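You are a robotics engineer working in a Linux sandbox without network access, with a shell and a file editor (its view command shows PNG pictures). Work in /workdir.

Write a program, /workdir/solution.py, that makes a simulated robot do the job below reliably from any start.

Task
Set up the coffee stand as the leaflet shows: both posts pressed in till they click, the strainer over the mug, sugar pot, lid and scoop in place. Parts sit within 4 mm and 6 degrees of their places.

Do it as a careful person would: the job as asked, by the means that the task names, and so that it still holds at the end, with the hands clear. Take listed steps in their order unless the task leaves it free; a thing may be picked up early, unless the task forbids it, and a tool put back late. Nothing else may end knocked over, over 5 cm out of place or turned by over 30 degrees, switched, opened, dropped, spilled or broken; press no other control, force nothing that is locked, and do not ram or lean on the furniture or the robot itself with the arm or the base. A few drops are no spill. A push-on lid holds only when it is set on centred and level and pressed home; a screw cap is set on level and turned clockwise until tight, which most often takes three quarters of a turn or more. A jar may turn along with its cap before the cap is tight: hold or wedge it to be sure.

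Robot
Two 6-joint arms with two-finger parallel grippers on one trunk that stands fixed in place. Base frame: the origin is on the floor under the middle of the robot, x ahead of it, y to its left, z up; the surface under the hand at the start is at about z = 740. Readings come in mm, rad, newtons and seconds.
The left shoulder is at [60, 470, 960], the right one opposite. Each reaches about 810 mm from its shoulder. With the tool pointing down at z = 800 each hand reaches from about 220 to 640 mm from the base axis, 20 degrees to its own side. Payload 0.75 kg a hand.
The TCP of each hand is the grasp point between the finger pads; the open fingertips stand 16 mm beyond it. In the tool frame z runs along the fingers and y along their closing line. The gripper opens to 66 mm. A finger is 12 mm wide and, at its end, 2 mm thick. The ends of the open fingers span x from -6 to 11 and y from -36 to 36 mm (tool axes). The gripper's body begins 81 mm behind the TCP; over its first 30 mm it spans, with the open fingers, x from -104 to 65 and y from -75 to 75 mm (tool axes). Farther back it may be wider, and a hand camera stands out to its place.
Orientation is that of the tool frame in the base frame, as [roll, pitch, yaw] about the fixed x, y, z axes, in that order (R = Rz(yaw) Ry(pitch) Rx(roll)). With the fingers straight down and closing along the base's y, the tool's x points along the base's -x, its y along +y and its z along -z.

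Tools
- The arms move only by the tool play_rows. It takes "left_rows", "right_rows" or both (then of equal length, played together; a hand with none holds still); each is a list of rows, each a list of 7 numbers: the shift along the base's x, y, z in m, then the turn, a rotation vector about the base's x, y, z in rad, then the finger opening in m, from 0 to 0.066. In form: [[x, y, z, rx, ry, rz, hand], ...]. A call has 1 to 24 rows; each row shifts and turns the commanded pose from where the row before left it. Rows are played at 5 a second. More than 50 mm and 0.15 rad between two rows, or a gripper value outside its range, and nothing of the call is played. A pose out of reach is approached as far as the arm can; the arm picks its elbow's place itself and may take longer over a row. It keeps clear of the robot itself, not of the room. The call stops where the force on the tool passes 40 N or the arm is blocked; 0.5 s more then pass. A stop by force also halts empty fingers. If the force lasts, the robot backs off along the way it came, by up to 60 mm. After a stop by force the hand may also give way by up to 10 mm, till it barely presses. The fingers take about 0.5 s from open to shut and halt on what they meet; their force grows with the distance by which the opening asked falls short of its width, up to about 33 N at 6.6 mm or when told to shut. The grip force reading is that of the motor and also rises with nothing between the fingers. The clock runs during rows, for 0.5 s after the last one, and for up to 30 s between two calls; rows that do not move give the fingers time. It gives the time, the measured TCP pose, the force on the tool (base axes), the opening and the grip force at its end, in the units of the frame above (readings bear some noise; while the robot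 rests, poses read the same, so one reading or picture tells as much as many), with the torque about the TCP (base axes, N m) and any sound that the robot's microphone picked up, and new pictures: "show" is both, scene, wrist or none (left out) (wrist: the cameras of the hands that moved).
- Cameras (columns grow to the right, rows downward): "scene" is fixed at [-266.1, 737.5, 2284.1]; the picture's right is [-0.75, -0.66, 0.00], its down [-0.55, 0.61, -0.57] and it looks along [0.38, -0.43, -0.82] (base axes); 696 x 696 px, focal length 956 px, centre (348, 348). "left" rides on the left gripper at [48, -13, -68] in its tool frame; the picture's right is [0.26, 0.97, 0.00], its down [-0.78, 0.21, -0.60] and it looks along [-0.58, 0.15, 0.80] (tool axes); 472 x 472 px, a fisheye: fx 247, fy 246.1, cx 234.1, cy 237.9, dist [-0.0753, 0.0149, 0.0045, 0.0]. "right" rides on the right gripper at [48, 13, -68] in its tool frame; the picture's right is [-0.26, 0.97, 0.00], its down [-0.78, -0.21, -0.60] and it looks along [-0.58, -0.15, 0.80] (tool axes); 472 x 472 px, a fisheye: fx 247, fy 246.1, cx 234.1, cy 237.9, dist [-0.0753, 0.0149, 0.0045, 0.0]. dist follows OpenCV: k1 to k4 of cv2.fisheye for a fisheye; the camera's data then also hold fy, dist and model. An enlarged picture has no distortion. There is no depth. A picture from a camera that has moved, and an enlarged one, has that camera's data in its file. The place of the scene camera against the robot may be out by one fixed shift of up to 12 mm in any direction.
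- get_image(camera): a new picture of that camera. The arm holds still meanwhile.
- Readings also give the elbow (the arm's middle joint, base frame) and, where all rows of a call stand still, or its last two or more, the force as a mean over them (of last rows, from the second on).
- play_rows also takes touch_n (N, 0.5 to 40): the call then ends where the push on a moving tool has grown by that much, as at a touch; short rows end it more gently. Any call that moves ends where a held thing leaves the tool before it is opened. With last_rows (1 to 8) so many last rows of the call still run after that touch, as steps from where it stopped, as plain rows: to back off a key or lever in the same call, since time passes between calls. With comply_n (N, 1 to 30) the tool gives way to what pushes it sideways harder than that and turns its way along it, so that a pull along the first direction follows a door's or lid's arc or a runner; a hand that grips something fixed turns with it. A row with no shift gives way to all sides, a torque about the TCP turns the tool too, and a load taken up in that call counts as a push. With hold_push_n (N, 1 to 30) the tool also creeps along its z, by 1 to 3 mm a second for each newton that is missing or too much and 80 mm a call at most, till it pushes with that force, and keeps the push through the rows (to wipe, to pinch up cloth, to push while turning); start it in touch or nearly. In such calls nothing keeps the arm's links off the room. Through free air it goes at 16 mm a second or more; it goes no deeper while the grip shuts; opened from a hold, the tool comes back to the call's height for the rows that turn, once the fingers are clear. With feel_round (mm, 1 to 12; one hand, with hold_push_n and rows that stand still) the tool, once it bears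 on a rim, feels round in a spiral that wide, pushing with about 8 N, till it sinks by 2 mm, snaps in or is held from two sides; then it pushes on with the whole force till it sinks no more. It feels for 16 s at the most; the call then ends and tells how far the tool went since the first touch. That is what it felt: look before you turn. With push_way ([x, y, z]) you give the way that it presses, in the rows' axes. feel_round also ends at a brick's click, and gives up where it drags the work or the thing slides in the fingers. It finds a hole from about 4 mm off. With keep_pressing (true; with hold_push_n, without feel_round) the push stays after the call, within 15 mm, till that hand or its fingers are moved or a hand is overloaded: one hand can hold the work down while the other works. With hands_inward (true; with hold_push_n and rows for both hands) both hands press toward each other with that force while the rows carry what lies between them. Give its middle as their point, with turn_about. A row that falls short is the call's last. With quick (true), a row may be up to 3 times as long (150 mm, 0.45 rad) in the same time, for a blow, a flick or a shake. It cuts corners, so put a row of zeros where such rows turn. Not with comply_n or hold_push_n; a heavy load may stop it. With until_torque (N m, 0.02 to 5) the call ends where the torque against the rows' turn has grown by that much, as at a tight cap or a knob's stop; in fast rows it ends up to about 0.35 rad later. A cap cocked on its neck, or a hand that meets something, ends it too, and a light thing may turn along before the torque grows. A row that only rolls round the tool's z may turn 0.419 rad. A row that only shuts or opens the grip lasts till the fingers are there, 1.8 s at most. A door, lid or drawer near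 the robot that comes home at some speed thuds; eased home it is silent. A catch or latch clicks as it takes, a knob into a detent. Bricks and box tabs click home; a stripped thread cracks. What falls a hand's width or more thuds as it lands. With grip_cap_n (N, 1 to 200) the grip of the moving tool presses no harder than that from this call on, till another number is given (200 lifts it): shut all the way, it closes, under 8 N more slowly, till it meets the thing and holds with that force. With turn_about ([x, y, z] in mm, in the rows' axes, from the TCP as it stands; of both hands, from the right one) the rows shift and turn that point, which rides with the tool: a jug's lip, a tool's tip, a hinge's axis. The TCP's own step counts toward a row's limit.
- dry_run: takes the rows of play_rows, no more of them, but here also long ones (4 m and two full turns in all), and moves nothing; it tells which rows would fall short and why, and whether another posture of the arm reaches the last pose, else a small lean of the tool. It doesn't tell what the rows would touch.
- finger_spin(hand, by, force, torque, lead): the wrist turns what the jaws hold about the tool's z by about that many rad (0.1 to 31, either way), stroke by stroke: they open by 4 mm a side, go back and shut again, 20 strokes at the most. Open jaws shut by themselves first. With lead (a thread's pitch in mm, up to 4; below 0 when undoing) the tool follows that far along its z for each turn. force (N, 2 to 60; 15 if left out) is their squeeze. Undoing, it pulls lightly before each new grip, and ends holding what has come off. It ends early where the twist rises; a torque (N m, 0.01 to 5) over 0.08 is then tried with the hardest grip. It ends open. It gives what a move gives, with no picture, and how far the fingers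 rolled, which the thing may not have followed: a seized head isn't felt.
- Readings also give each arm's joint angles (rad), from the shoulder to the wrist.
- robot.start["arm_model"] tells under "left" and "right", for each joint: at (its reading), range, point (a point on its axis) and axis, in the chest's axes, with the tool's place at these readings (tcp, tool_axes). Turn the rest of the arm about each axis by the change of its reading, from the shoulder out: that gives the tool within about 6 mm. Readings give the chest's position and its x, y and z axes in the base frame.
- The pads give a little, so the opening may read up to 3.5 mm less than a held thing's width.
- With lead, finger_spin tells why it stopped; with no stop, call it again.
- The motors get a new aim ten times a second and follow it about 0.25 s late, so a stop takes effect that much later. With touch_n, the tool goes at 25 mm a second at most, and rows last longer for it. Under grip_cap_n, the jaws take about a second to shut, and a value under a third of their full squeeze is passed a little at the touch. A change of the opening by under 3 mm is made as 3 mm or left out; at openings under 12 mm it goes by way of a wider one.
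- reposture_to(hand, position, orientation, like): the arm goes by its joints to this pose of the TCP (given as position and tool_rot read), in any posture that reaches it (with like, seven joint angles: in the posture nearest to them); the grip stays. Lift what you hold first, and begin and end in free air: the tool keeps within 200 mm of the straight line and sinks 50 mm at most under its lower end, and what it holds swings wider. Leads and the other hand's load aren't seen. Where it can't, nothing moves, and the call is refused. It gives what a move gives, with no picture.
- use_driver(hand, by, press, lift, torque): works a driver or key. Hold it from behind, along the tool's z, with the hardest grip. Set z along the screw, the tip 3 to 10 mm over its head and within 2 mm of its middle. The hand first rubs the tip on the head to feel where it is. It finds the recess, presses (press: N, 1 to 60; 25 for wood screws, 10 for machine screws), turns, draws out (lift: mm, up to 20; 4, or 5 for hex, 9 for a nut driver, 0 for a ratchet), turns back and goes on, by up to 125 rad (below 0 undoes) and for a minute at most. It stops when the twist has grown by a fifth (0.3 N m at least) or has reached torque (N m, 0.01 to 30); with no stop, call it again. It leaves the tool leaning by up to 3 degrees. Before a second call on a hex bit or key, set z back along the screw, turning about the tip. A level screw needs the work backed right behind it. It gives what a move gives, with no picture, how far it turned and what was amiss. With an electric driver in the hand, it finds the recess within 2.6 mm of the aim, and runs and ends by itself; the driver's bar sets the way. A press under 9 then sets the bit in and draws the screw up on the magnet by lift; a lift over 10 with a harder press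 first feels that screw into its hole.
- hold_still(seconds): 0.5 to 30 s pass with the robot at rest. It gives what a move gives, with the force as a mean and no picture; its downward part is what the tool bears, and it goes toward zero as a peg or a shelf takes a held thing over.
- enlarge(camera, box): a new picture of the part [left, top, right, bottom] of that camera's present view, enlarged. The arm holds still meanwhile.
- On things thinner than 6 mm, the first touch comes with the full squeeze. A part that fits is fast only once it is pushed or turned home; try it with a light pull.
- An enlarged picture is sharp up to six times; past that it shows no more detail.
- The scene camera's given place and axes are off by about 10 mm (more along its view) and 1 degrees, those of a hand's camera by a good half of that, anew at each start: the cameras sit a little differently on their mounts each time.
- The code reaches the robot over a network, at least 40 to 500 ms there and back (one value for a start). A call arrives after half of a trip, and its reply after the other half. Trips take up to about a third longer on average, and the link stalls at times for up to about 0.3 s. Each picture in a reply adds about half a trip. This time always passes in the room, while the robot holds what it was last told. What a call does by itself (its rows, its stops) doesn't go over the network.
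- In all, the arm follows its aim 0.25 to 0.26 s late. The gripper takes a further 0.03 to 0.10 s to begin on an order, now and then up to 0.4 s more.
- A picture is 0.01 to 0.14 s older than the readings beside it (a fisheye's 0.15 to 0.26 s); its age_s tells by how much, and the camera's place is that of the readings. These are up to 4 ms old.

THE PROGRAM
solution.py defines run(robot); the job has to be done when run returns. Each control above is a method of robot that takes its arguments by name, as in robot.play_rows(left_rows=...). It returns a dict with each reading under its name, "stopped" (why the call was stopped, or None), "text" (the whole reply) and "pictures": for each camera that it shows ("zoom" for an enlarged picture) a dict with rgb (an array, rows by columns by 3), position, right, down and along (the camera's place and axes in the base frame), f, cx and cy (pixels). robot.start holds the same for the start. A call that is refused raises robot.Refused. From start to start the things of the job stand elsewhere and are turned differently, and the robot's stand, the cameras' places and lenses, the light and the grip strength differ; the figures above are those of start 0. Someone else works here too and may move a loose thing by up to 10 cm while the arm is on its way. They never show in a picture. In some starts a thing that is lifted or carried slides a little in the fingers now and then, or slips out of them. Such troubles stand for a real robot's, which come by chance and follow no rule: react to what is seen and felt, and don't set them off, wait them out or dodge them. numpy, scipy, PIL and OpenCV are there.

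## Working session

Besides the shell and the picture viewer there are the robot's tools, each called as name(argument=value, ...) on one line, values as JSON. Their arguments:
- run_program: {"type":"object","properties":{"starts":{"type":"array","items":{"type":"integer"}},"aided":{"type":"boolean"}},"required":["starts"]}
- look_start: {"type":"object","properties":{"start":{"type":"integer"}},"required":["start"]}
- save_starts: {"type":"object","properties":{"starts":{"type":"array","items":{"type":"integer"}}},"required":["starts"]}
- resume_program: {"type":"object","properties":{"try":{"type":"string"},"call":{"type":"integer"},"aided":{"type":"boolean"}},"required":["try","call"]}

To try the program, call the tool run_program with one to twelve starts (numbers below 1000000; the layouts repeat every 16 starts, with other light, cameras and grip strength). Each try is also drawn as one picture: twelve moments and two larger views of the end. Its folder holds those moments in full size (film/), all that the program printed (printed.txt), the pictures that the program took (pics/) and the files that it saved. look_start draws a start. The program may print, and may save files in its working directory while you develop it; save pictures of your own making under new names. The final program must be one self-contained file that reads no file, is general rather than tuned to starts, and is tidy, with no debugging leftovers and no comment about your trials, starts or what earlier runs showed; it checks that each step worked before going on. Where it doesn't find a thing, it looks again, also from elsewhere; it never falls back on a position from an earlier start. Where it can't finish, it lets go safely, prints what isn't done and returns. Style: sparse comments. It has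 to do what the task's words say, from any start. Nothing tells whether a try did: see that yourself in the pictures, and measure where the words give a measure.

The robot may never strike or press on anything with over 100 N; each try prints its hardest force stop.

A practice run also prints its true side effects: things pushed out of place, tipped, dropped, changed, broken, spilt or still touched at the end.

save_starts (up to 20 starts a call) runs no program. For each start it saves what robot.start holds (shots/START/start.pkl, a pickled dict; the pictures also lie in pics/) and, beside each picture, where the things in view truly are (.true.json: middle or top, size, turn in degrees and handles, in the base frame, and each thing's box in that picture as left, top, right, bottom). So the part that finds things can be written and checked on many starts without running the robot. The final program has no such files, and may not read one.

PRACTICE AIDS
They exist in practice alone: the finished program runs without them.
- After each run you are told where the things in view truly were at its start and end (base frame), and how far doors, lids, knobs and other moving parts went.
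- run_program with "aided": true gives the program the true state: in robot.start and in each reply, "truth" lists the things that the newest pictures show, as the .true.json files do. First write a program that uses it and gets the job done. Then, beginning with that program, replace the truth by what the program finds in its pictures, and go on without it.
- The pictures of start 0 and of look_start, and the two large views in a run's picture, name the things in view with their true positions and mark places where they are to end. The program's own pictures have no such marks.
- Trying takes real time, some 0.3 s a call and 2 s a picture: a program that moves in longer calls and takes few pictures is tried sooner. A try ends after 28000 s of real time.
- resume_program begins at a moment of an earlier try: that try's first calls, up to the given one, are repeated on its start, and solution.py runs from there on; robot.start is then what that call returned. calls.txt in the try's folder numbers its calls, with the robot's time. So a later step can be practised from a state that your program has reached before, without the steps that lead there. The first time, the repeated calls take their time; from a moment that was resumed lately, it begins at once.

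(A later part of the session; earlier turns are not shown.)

View /tmp/a.png

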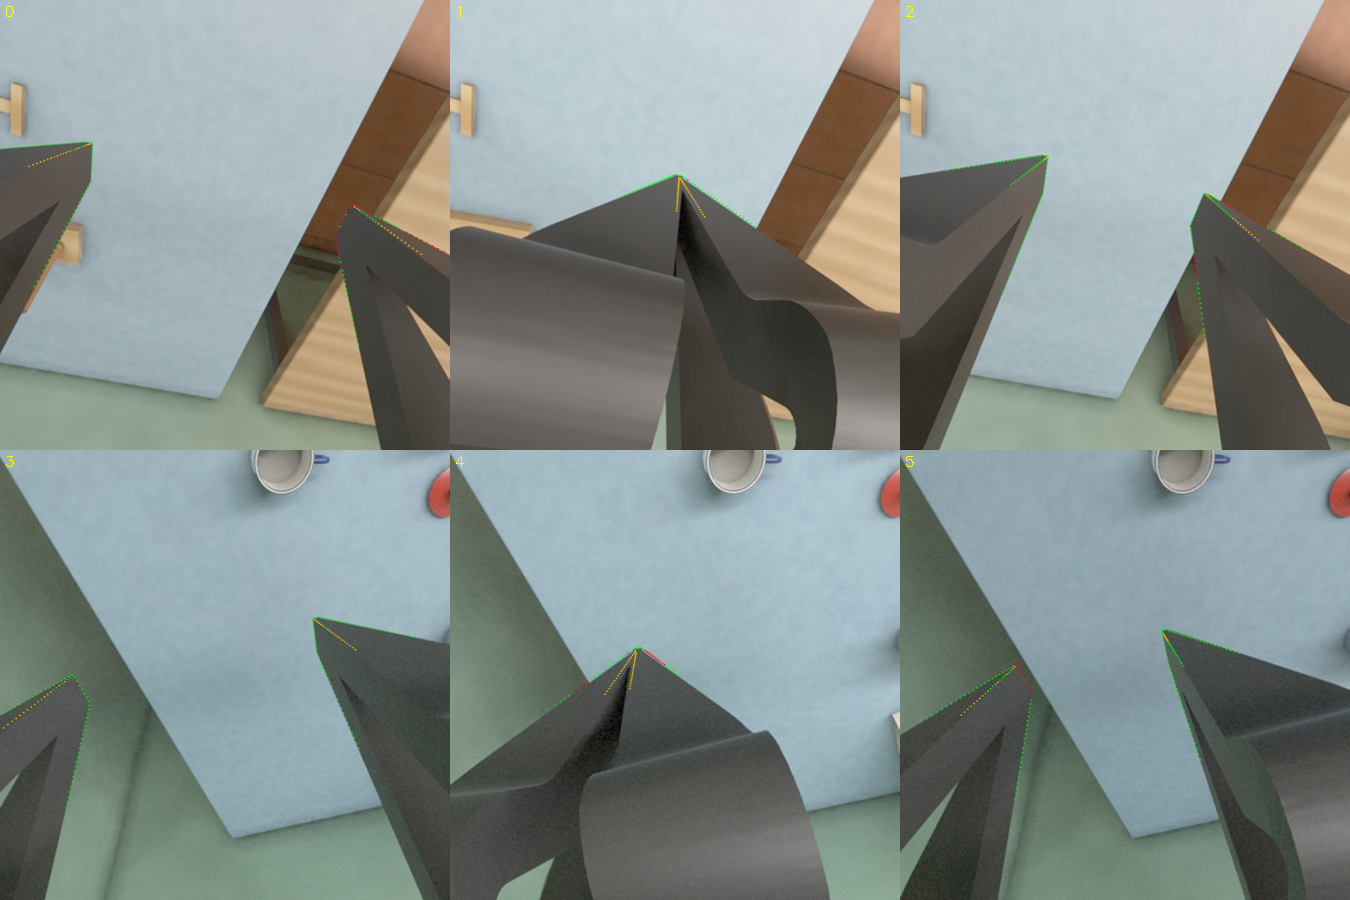

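```bash
cd /workdir && ls -la . src dev runs shots | head -120
```

```text
.:
total 44
drwxr-xr-x  8 agent agent 4096 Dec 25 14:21 .
drwxr-xr-x 22 root  root  4096 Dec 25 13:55 ..
drwxr-xr-x  2 agent agent 4096 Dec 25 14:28 dev
drwxr-xr-x  2 agent agent 4096 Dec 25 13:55 pics
drwxr-xr-x  9 agent agent 4096 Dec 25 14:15 runs
drwxr-xr-x 18 agent agent 4096 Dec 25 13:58 shots
-rw-r--r--  1 agent agent 6148 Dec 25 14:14 solution.py
drwxr-xr-x  2 agent agent 4096 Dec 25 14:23 src
drwxr-xr-x  3 agent agent 4096 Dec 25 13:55 start0

dev:
total 56
drwxr-xr-x 2 agent agent 4096 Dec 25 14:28 .
drwxr-xr-x 8 agent agent 4096 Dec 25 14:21 ..
-rw-r--r-- 1 agent agent 2663 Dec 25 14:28 base.py
-rw-r--r-- 1 agent agent 1844 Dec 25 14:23 bundle.py
-rw-r--r-- 1 agent agent 1509 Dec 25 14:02 e1.py
-rw-r--r-- 1 agent agent 1659 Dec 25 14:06 e2.py
-rw-r--r-- 1 agent agent 1727 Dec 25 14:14 e3.py
-rw-r--r-- 1 agent agent 1366 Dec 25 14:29 fing.py
-rw-r--r-- 1 agent agent 1124 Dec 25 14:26 fitshape.py
-rw-r--r-- 1 agent agent 4421 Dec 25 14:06 kin0.py
-rw-r--r-- 1 agent agent  789 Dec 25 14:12 mont.py
-rw-r--r-- 1 agent agent  292 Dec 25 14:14 rect.py
-rw-r--r-- 1 agent agent 3248 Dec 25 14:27 shapes0.py

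runs:
total 36
drwxr-xr-x 9 agent agent 4096 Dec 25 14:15 .
drwxr-xr-x 8 agent agent 4096 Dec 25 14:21 ..
drwxr-xr-x 4 agent agent 4096 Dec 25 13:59 002_start6
drwxr-xr-x 4 agent agent 4096 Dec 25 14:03 003_start1
drwxr-xr-x 4 agent agent 4096 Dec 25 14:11 004_start15
drwxr-xr-x 4 agent agent 4096 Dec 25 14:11 004_start4
drwxr-xr-x 4 agent agent 4096 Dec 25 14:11 004_start9
drwxr-xr-x 4 agent agent 4096 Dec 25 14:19 005_start4
drwxr-xr-x 4 agent agent 4096 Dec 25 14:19 005_start9

shots:
total 72
drwxr-xr-x 18 agent agent 4096 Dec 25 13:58 .
drwxr-xr-x  8 agent agent 4096 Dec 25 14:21 ..
drwxr-xr-x  3 agent agent 4096 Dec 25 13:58 0
drwxr-xr-x  3 agent agent 4096 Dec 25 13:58 1
drwxr-xr-x  3 agent agent 4096 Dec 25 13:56 10
drwxr-xr-x  3 agent agent 4096 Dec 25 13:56 11
drwxr-xr-x  3 agent agent 4096 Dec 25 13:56 12
drwxr-xr-x  3 agent agent 4096 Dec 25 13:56 13
drwxr-xr-x  3 agent agent 4096 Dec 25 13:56 14
drwxr-xr-x  3 agent agent 4096 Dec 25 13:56 15
drwxr-xr-x  3 agent agent 4096 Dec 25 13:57 2
drwxr-xr-x  3 agent agent 4096 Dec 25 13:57 3
drwxr-xr-x  3 agent agent 4096 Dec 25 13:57 4
drwxr-xr-x  3 agent agent 4096 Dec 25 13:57 5
drwxr-xr-x  3 agent agent 4096 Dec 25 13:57 6
drwxr-xr-x  3 agent agent 4096 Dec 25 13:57 7
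drwxr-xr-x  3 agent agent 4096 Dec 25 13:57 8
drwxr-xr-x  3 agent agent 4096 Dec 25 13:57 9

src:
total 32
drwxr-xr-x 2 agent agent  4096 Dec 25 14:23 .
drwxr-xr-x 8 agent agent  4096 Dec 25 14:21 ..
-rw-r--r-- 1 agent agent  2016 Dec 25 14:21 a_geom.py
-rw-r--r-- 1 agent agent  7625 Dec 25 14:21 b_shape.py
-rw-r--r-- 1 agent agent 10436 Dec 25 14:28 d_view.py
```

```bash
cd /workdir && cat src/a_geom.py src/b_shape.py src/d_view.py
```

```text
"""Sets up the coffee stand: plans each move on a model of the table, guides it by the hand cameras."""
import itertools
import math

import cv2
import numpy as np
from scipy import ndimage
from scipy.spatial import ConvexHull
from scipy.spatial.transform import Rotation

PI = math.pi
DEG = PI / 180
X, Y, Z = np.eye(3)
DOWN = np.diag([-1.0, 1.0, -1.0])


# ---------------------------------------------------------------- poses

def rotv(v):
    return cv2.Rodrigues(np.asarray(v, float))[0]


def logr(R):
    return Rotation.from_matrix(R).as_rotvec()


def rot_z(a):
    c, s = math.cos(a), math.sin(a)
    return np.array([[c, -s, 0], [s, c, 0], [0, 0, 1.0]])


def rot_y(a):
    c, s = math.cos(a), math.sin(a)
    return np.array([[c, 0, s], [0, 1.0, 0], [-s, 0, c]])


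def pose(R=None, p=(0, 0, 0)):
    T = np.eye(4)
    if R is not None:
        T[:3, :3] = R
    T[:3, 3] = p
    return T


def flat_pose(x, y, z, yaw=0.0):
    return pose(rot_z(yaw), (x, y, z))


def inv(T):
    return pose(T[:3, :3].T, -T[:3, :3].T @ T[:3, 3])


def apply(T, P):
    return np.asarray(P, float) @ T[:3, :3].T + T[:3, 3]


def shifted(T, d):
    return pose(T[:3, :3], T[:3, 3] + d)


def nudged(T, x):
    """T moved by x[:3] and turned by x[3:] about its own origin, both in world axes."""
    return pose(rotv(x[3:]) @ T[:3, :3], T[:3, 3] + x[:3])


def between(A, B):
    return np.r_[B[:3, 3] - A[:3, 3], logr(B[:3, :3] @ A[:3, :3].T)]


def norm(v):
    return float(np.linalg.norm(v))


def unit(v):
    v = np.asarray(v, float)
    return v / (np.linalg.norm(v, axis=-1, keepdims=True) + 1e-12)


def wrap(a):
    return (a + PI) % (2 * PI) - PI


def yaw_of(T):
    return math.atan2(T[1, 0] - T[0, 1], T[0, 0] + T[1, 1])


def tilt_of(T):
    return math.acos(min(1.0, max(-1.0, T[2, 2])))


def turn_between(a, b):
    c = np.cross(a, b)
    if norm(c) < 1e-9 and np.dot(a, b) < 0:
        return rotv(PI * unit(np.cross(a, [0.6, 0.8, 0.01])))
    return rotv(unit(c) * math.atan2(norm(c), np.dot(a, b)))


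# ---------------------------------------------------------------- shapes

TABLE, WOOD, PINE, RED, WHITE, BLACK, NAVY, HOLE, STEEL = range(9)


class Lathe:
    """A body of revolution about z; the profile runs with the material on its left."""

    def __init__(self, profile, paint, at=None, solid=True, plain=()):
        self.prof = np.array(profile, float)
        self.at = np.eye(4) if at is None else at
        self.solid, self.plain = solid, plain
        self.paint = np.broadcast_to(paint, len(profile) - 1)
        self.a, self.d = self.prof[:-1], np.diff(self.prof, axis=0)
        self.len2 = (self.d ** 2).sum(1)
        n = unit(self.d[:, ::-1] * [1, -1])
        n[np.abs(n[:, 0]) < 1e-4, 0] = 1e-4
        self.n, self.c = n, (n * self.a).sum(1)
        lo, hi = self.prof[:, 1].min(), self.prof[:, 1].max()
        self.mid = np.array([0, 0, (lo + hi) / 2])
        self.radius = math.hypot(self.prof[:, 0].max(), (hi - lo) / 2)

    def hit(self, o, D):
        nr, nz = self.n.T
        e = self.c - nz * o[2]
        A = np.outer(D[:, 0] ** 2 + D[:, 1] ** 2, nr ** 2) - np.outer(D[:, 2] ** 2, nz ** 2) + 1e-15
        B = np.outer(D[:, :2] @ o[:2], nr ** 2) + np.outer(D[:, 2], e * nz)
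        disc = B * B - A * (nr ** 2 * (o[:2] @ o[:2]) - e * e)
        root = np.sqrt(np.maximum(disc, 0))
        t = np.stack([(-B - root) / A, (-B + root) / A])
        z = o[2] + t * D[:, 2:]
        r = np.hypot(o[0] + t * D[:, :1], o[1] + t * D[:, 1:2])
        u = ((r - self.a[:, 0]) * self.d[:, 0] + (z - self.a[:, 1]) * self.d[:, 1]) / self.len2
        ok = (disc >= 0) & (t > 1) & (u >= 0) & (u <= 1) & (np.abs(nr * r + nz * z - self.c) < 0.05)
        t = np.where(ok, t, np.inf).min(0)
        k = t.argmin(1)
        t = t[np.arange(len(D)), k]
        out = unit(o[:2] + np.minimum(t, 1e4)[:, None] * D[:, :2])
        return t, self.paint[k], np.c_[out * nr[k, None], nz[k]]

    def edges(self, eye, step):
        P, W = [], []
        for i, (r, z) in enumerate(self.prof):
            inner = 0 < i < len(self.n)
            if r < 0.5 or i in self.plain or (inner and self.n[i - 1] @ self.n[i] > 0.97
                                              and self.paint[i - 1] == self.paint[i]):
                continue
            a = np.linspace(0, 2 * PI, max(12, int(2 * PI * r / step)), endpoint=False)
            P.append(np.c_[r * np.cos(a), r * np.sin(a), z + 0 * a])
            W.append(np.c_[-np.sin(a), np.cos(a), 0 * a])
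        far, way = math.hypot(eye[0], eye[1]) + 1e-9, math.atan2(eye[1], eye[0])
        for a, d, n, c in zip(self.a, self.d, self.n, self.c):
            cos = (c - n[1] * eye[2]) / (n[0] * far)
            if n[0] > 0.05 and abs(cos) < 1:
                count = max(1, int(norm(d) / step + 0.5))
                line = a + np.outer((np.arange(count) + 0.5) / count, d)
                for phi in (way - math.acos(cos), way + math.acos(cos)):
                    spread = np.array([[math.cos(phi), math.sin(phi), 0], [0, 0, 1]])
                    P.append(line @ spread)
                    W.append(np.tile(unit(d) @ spread, (count, 1)))
        return P, W

    def distance(self, P):
        q = np.c_[np.hypot(P[:, 0], P[:, 1]), P[:, 2]][:, None] - self.a
        u = np.clip((q * self.d).sum(2) / self.len2, 0, 1)
        gap = np.sqrt(((q - u[..., None] * self.d) ** 2).sum(2).min(1))
        v = q[..., 1] / np.where(self.d[:, 1] == 0, 1e-12, self.d[:, 1])
        inside = ((v >= 0) & (v < 1) & (v * self.d[:, 0] > q[..., 0])).sum(1) % 2
        return np.where(inside, -gap, gap)


class Block:
    """A convex body, with round holes (x, y, r, floor z) sunk along its z."""

    def __init__(self, corners, paint, at=None, holes=(), solid=True):
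        self.corners = np.array(corners, float)
        self.at = np.eye(4) if at is None else at
        self.paint, self.holes, self.solid = paint, holes, solid
        hull = ConvexHull(self.corners)
        eq = hull.equations
        self.planes = eq[np.unique(eq.round(5), axis=0, return_index=True)[1]]
        self.lines = sorted({tuple(sorted(np.delete(s, k))) for i, s in enumerate(hull.simplices) for k in range(3)
                             if eq[i, :3] @ eq[hull.neighbors[i, k], :3] < 0.9999})
        self.mid = (self.corners.min(0) + self.corners.max(0)) / 2
        self.radius = np.linalg.norm(self.corners - self.mid, axis=1).max()

    def hit(self, o, D):
        slope = D @ self.planes[:, :3].T + 1e-12
        t = -(self.planes[:, :3] @ o + self.planes[:, 3]) / slope
        enter = np.where(slope < 0, t, -np.inf)
        k, near = enter.argmax(1), enter.max(1)
        ok = (near < np.where(slope > 0, t, np.inf).min(1)) & (near > 1)
        for x, y, r, _ in self.holes:
            ok &= np.hypot(o[0] + near * D[:, 0] - x, o[1] + near * D[:, 1] - y) > r
        return np.where(ok, near, np.inf), np.full(len(D), self.paint), self.planes[k, :3]

    def edges(self, eye, step):
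        P, W = [], []
        for i, j in self.lines:
            a, d = self.corners[i], self.corners[j] - self.corners[i]
            count = max(1, int(norm(d) / step + 0.5))
            P.append(a + np.outer((np.arange(count) + 0.5) / count, d))
            W.append(np.tile(unit(d), (count, 1)))
        return P, W

    def distance(self, P):
        d = (P @ self.planes[:, :3].T + self.planes[:, 3]).max(1)
        for x, y, r, floor in self.holes:
            d = np.maximum(d, np.minimum(r - np.hypot(P[:, 0] - x, P[:, 1] - y), P[:, 2] - floor))
        return d


def box(x0, x1, y0, y1, z0, z1, paint, holes=()):
    parts = [Block(list(itertools.product((x0, x1), (y0, y1), (z0, z1))), paint, holes=holes)]
    for x, y, r, floor in holes:
        wall = [(r, z1), (r, max(floor, z0))] + [(0, floor)] * (floor > z0)
        deep = z1 - max(floor, z0) > r
        parts.append(Lathe(wall, HOLE if deep else paint, pose(p=(x, y, 0)), solid=False,
                           plain=(1,) * (deep and floor > z0)))
    return parts


def rod(a, b, r, paint, plain=(1, 2)):
    d = np.subtract(b, a)
    return Lathe([(0, 0), (r, 0), (r, norm(d)), (0, norm(d))], paint, pose(turn_between(Z, unit(d)), a), plain=plain)


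def cast(bodies, eye, D):
    """First hits of rays on (parts, pose) bodies: distance, paint, normal and the body's number."""
    t = np.full(len(D), np.inf)
    paint, normal, owner = np.zeros(len(D), int), np.zeros((len(D), 3)), np.full(len(D), -1)
    for number, (parts, T) in enumerate(bodies):
        for part in parts:
            F = T @ part.at
            mid = apply(F, part.mid) - eye
            near = np.flatnonzero(mid @ mid - np.maximum(D @ mid, 0) ** 2 < part.radius ** 2 + 1)
            if len(near):
                s, p, n = part.hit((eye - F[:3, 3]) @ F[:3, :3], D[near] @ F[:3, :3])
                first = s < t[near]
                k = near[first]
                t[k], paint[k], normal[k], owner[k] = s[first], p[first], n[first] @ F[:3, :3].T, number
    return t, paint, normal, owner


def edge_points(parts, eye, step):
    P, W = [], []
    for part in parts:
        p, w = part.edges(apply(inv(part.at), eye), step)
        if p:
            P.append(apply(part.at, np.vstack(p)))
            W.append(np.vstack(w) @ part.at[:3, :3].T)
    return np.vstack(P), np.vstack(W)


def distance(parts, T, P, within=1e9):
    d = np.full(len(P), float(within))
    for part in parts:
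        if part.solid:
            L = apply(inv(T @ part.at), P)
            near = ((L - part.mid) ** 2).sum(1) < (part.radius + within) ** 2
            if near.any():
                d[near] = np.minimum(d[near], part.distance(L[near]))
    return d


# ---------------------------------------------------------------- pictures

PAINT_TONES = np.array([[0, -0.21, 0.08], [-0.5, 0.42, -0.35], [-0.1, 0.17, -0.42], [-0.7, 1.1, -0.05], [0, 0, -0.04],
                        [-1.6, -0.04, 0], [-1.1, -0.25, 0.45], [-1.5, 0.3, -0.25], [-0.2, -0.17, 0.08]])


def step_up(x, lo, hi):
    return np.clip((x - lo) / (hi - lo), 0, 1)


def tones(rgb):
    """Log brightness, log red/green and log blue/green."""
    log = np.log(rgb + 8)
    return np.stack([np.log((rgb.mean(-1) + 8) / 170), log[..., 0] - log[..., 1], log[..., 2] - log[..., 1]], -1)


def paint_scores(rgb):
    """How well each colour suits each paint, from 0 to 1."""
    L, a, b = np.moveaxis(tones(rgb), -1, 0)
    warm = a - b
    yellow = step_up(-b - 0.25 * a, -0.02, 0.1)
    S = np.empty(L.shape + (9,), np.float32)
    S[..., TABLE] = step_up(-warm, -0.06, 0.08) * step_up(-b, -0.5, -0.35) * step_up(L, -1.7, -1.2)
    S[..., WOOD] = step_up(a, 0.03, 0.2) * np.maximum(yellow, step_up(-a, -0.4, -0.25)) * step_up(a + 0.55 * b, 0.0, 0.08)
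    S[..., PINE] = step_up(-b, 0.05, 0.2) * step_up(a, -0.05, 0.04) * step_up(-a - 0.55 * b, -0.08, 0.02)
    S[..., RED] = step_up(a, 0.1, 0.5) * (1 - yellow * step_up(-a, -1.1, -0.8))
    S[..., WHITE] = step_up(warm, -0.26, -0.12) * step_up(-warm, -0.4, -0.25) * step_up(L, -1.2, -0.8)
    S[..., BLACK] = step_up(-np.abs(warm), -0.45, -0.25) * step_up(-L, 0.55, 1.0)
    S[..., NAVY] = step_up(b, 0.17, 0.3) * step_up(-L, 0.2, 0.5)
    S[..., HOLE] = step_up(-L, 0.5, 1.0)
    S[..., STEEL] = 0.5
    return S


class View:
    """An enlarged picture with its camera's pose (x right, y down, z ahead)."""

    def __init__(self, picture, camera, white=1.0):
        self.T = camera
        self.f, self.centre = picture["f"], np.array([picture["cx"], picture["cy"]])
        self.rgb = cv2.GaussianBlur(picture["rgb"].astype(np.float32), (0, 0), 0.7) * np.float32(white)
        self.size = len(self.rgb)
        self.S = paint_scores(self.rgb)

    @property
    def eye(self):
        return self.T[:3, 3]

    def project(self, P):
        C = (P - self.eye) @ self.T[:3, :3]
        return self.centre + self.f * C[..., :2] / np.maximum(C[..., 2:], 1.0)

    def rays(self, uv):
        uv = (np.asarray(uv, float) - self.centre) / self.f
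        return unit(np.c_[uv, np.ones(len(uv))]) @ self.T[:3, :3].T

    def on_plane(self, uv, z):
        D = self.rays(uv)
        return self.eye + D * ((z - self.eye[2]) / np.minimum(D[:, 2], -0.05))[:, None]

    def inside(self, uv, margin=2):
        return ((uv > margin) & (uv < self.size - margin)).all(-1)

    def sample(self, uv):
        uv = (uv - 0.5).astype(np.float32)
        return cv2.remap(self.rgb, uv[..., 0], uv[..., 1], cv2.INTER_LINEAR, borderMode=cv2.BORDER_REPLICATE)

    def score(self, uv, paint):
        ij = np.clip(uv.astype(int), 0, self.size - 1)
        return self.S[ij[..., 1], ij[..., 0], paint]


class Outline:
    """The edges of a body that a view should show, with the paint on either side of each."""

    def __init__(self, view, parts, T, others=(), pixels=6.0, margin=2):
        self.view = view
        local_eye = apply(inv(T), view.eye)
        gap = np.min([norm(local_eye - apply(p.at, p.mid)) for p in parts])
        L, W = edge_points(parts, local_eye, float(np.clip(pixels * gap / view.f, 0.8, 8)))
        P = apply(T, L)
        uv = view.project(P)
        along = view.project(P + 0.1 * W @ T[:3, :3].T) - uv
        keep = view.inside(uv, margin) & ((P - view.eye) @ view.T[:3, 2] > 10)
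        self.id = np.flatnonzero(keep)
        L, P, uv, n = L[keep], P[keep], uv[keep], unit(along[keep])[:, ::-1] * [1, -1]
        depth = np.linalg.norm(P - view.eye, axis=1)
        off = n * np.clip(0.3 * view.f / depth, 0.4, 1.2)[:, None]
        hits = cast([(parts, T)] + list(others), view.eye, view.rays(np.vstack([uv - off, uv + off])))
        t, paint, normal, owner = (h.reshape(2, len(P), *h.shape[1:]) for h in hits)
        t = np.minimum(t, 1e4)
        seen = ((owner == 0) & (np.abs(t - depth) < 4)).any(0) & (t > depth - 4).all(0)
        seen &= ~((owner > 0) & (t < depth - 1)).any(0)
        crease = np.abs((normal[0] * normal[1]).sum(1)) < 0.9
        jump = np.abs(t[0] - t[1]) > 4
        differ = paint[0] != paint[1]
        keep = seen & (differ | crease | jump)
        self.id, self.L, self.uv, self.n, self.paint = self.id[keep], L[keep], uv[keep], n[keep], paint[:, keep]
        self.own = owner[:, keep] == 0
        self.bold = differ[keep]
        self.weight = np.where(differ, 1.0, np.where(jump, 0.45, 0.25))[keep]

    def __len__(self):
        return len(self.L)

    def search(self, reach):
        """The three likeliest edges across each point: their offsets in pixels and their strengths."""
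        s = np.arange(-reach - 3, reach + 4.0)
        uv = self.uv[:, None] + self.n[:, None] * s[:, None]
        side = self.n[:, None, ::-1] * [1.3, -1.3]
        F = (self.view.sample(uv) + self.view.sample(uv + side) + self.view.sample(uv - side)) / 3
        G = F[:, 4:-2] - F[:, 2:-4]
        grey = G.mean(2)
        grad = np.sqrt(0.5 * grey ** 2 + 1.5 * ((G - grey[..., None]) ** 2).sum(2))
        change = tones(F[:, 5:-1]) - tones(F[:, 1:-5])
        expected = PAINT_TONES[self.paint[1]] - PAINT_TONES[self.paint[0]]
        cue = expected * np.where(np.isin(self.paint, (BLACK, HOLE, NAVY)).any(0)[:, None], 1, [0.1, 1, 1])
        agree = (change * unit(cue)[:, None]).sum(2)
        gate = np.where(self.bold[:, None], 0.1 + 0.9 * step_up(agree, -0.04, 0.08), 1)
        S = paint_scores(F)
        k = np.arange(len(self))
        first, second = S[k, :, self.paint[0]], S[k, :, self.paint[1]]
        for own, suits in zip(self.own, (np.maximum(first[:, :-6], first[:, 1:-5]),
                                         np.maximum(second[:, 6:], second[:, 5:-1]))):
            gate = gate * np.where(own[:, None], 0.4 + 0.6 * suits, 0.6 + 0.4 * suits)
        mid, before, after = grad[:, 1:-1], grad[:, :-2], grad[:, 2:]
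        peak = (mid >= before) & (mid > after) & self.view.inside(uv[:, 4:-4], 1)
        sharp = mid / (F[:, 4:-4].mean(2) + 30)
        power = peak * gate[:, 1:-1] * sharp ** 2 / (sharp ** 2 + 0.04 ** 2) * (0.6 + 0.4 * step_up(sharp, 0, 0.25))
        where = s[4:-4] + 0.5 * (before - after) / np.minimum(before - 2 * mid + after, -1e-6)
        best = np.argsort(-power, axis=1)[:, :3]
        self.found, self.power = where[k[:, None], best], power[k[:, None], best]

    def match(self, T, sigma):
        """Distance from each point of the body at T to its likeliest edge, and the trust in that edge."""
        now = ((self.view.project(apply(T, self.L)) - self.uv) * self.n).sum(1)
        miss = self.found - now[:, None]
        trust = self.power / (1 + (miss / sigma) ** 2) ** 2
        k = np.arange(len(self)), trust.argmax(1)
        return miss[k], trust[k] * self.weight

    def slopes(self, T):
        P = apply(T, self.L)
        C = (P - self.view.eye) @ self.view.T[:3, :3]
        g = np.c_[self.n, -(self.n * C[:, :2]).sum(1) / C[:, 2]] * self.view.f / C[:, 2:] @ self.view.T[:3, :3].T
        return np.c_[g, np.cross(P - T[:3, 3], g)]

    def overlap(self, shifts, gap):
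        """For each shift in the picture, how well the paints on both sides of the edges agree."""
        k = np.flatnonzero(self.bold)
        k = k[::len(k) // 150 + 1]
        if len(k) < 5:
            return np.zeros(len(shifts))
        total = 0
        for i, sign in ((0, -1), (1, 1)):
            uv = self.uv[k] + shifts[:, None]
            here = self.view.score(uv + sign * gap * self.n[k], self.paint[i, k])
            there = self.view.score(uv - sign * gap * self.n[k], self.paint[i, k])
            counts = np.where(self.own[i, k], 1.0, 0.4) * self.view.inside(uv)
            total = total + ((here - 0.6 * there) * counts).mean(1)
        return total / 1.4


class Fit:
    def __init__(self, T, quality=0.0, cover=0, info=None):
        self.T, self.quality, self.cover = T, quality, cover
        self.spread = np.full(6, 99.0) if info is None else np.sqrt(np.diag(np.linalg.inv(info)))


def slide(view, parts, T, others, reach, margin=2):
    """Moves the body across the picture, by up to reach mm, to where its colours agree best."""
    outline = Outline(view, parts, T, others, margin=margin)
    if len(outline) < 8:
        return T, 0.0
    middle = apply(T, outline.L.mean(0))
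    depth = (middle - view.eye) @ view.T[:3, 2]
    span = reach * view.f / depth
    best = np.zeros(2)
    for stride, count in ((max(span / 12, 1.5), 12), (max(span / 36, 1.0), 3)):
        grid = np.arange(-count, count + 1) * stride
        shifts = best + np.stack(np.meshgrid(grid, grid), -1).reshape(-1, 2)
        shifts = shifts[np.linalg.norm(shifts, axis=1) < span * 1.1 + 2]
        scores = outline.overlap(shifts, max(2.0, 0.8 * stride)) - 0.03 * (shifts ** 2).sum(1) / span ** 2
        best = shifts[scores.argmax()]
    ray = view.rays([view.project(middle) + best])[0]
    return shifted(T, view.eye + ray * norm(middle - view.eye) - middle), scores.max()


def refine(views, parts, T, prior, sigmas, others=(), reaches=(12, 7, 4), axes=None):
    """The pose whose outline lies best on the views' edges; prior and sigmas (along axes) hold it back."""
    A = np.eye(6) if axes is None else np.kron(np.eye(2), axes.T)
    stiff = A.T @ np.diag(1 / np.square(sigmas)) @ A
    info = stiff
    for reach in reaches:
        outlines = [o for o in (Outline(v, parts, T, others) for v in views) if len(o) > 3]
        if not outlines:
            return Fit(T)
        for o in outlines:
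            o.search(reach)
        for sigma in np.geomspace(reach * 0.7, max(1.0, reach * 0.25), 6):
            info, pull = stiff.copy(), stiff @ between(T, prior)
            for o in outlines:
                miss, trust = o.match(T, sigma)
                J = o.slopes(T)
                trust = trust * min(1.0, 150 / len(o)) / (0.6 * sigma) ** 2
                info += J.T @ (J * trust[:, None])
                pull += J.T @ (miss * trust)
            T = nudged(T, np.linalg.solve(info, pull))
    good = total = 0.0
    for o in outlines:
        miss, trust = o.match(T, 2.0)
        good += (np.minimum(trust / o.weight / 0.45, 1) * (np.abs(miss) < 2) * o.weight ** 2).sum()
        total += (o.weight ** 2).sum()
    return Fit(T, good / total, total, info)
```

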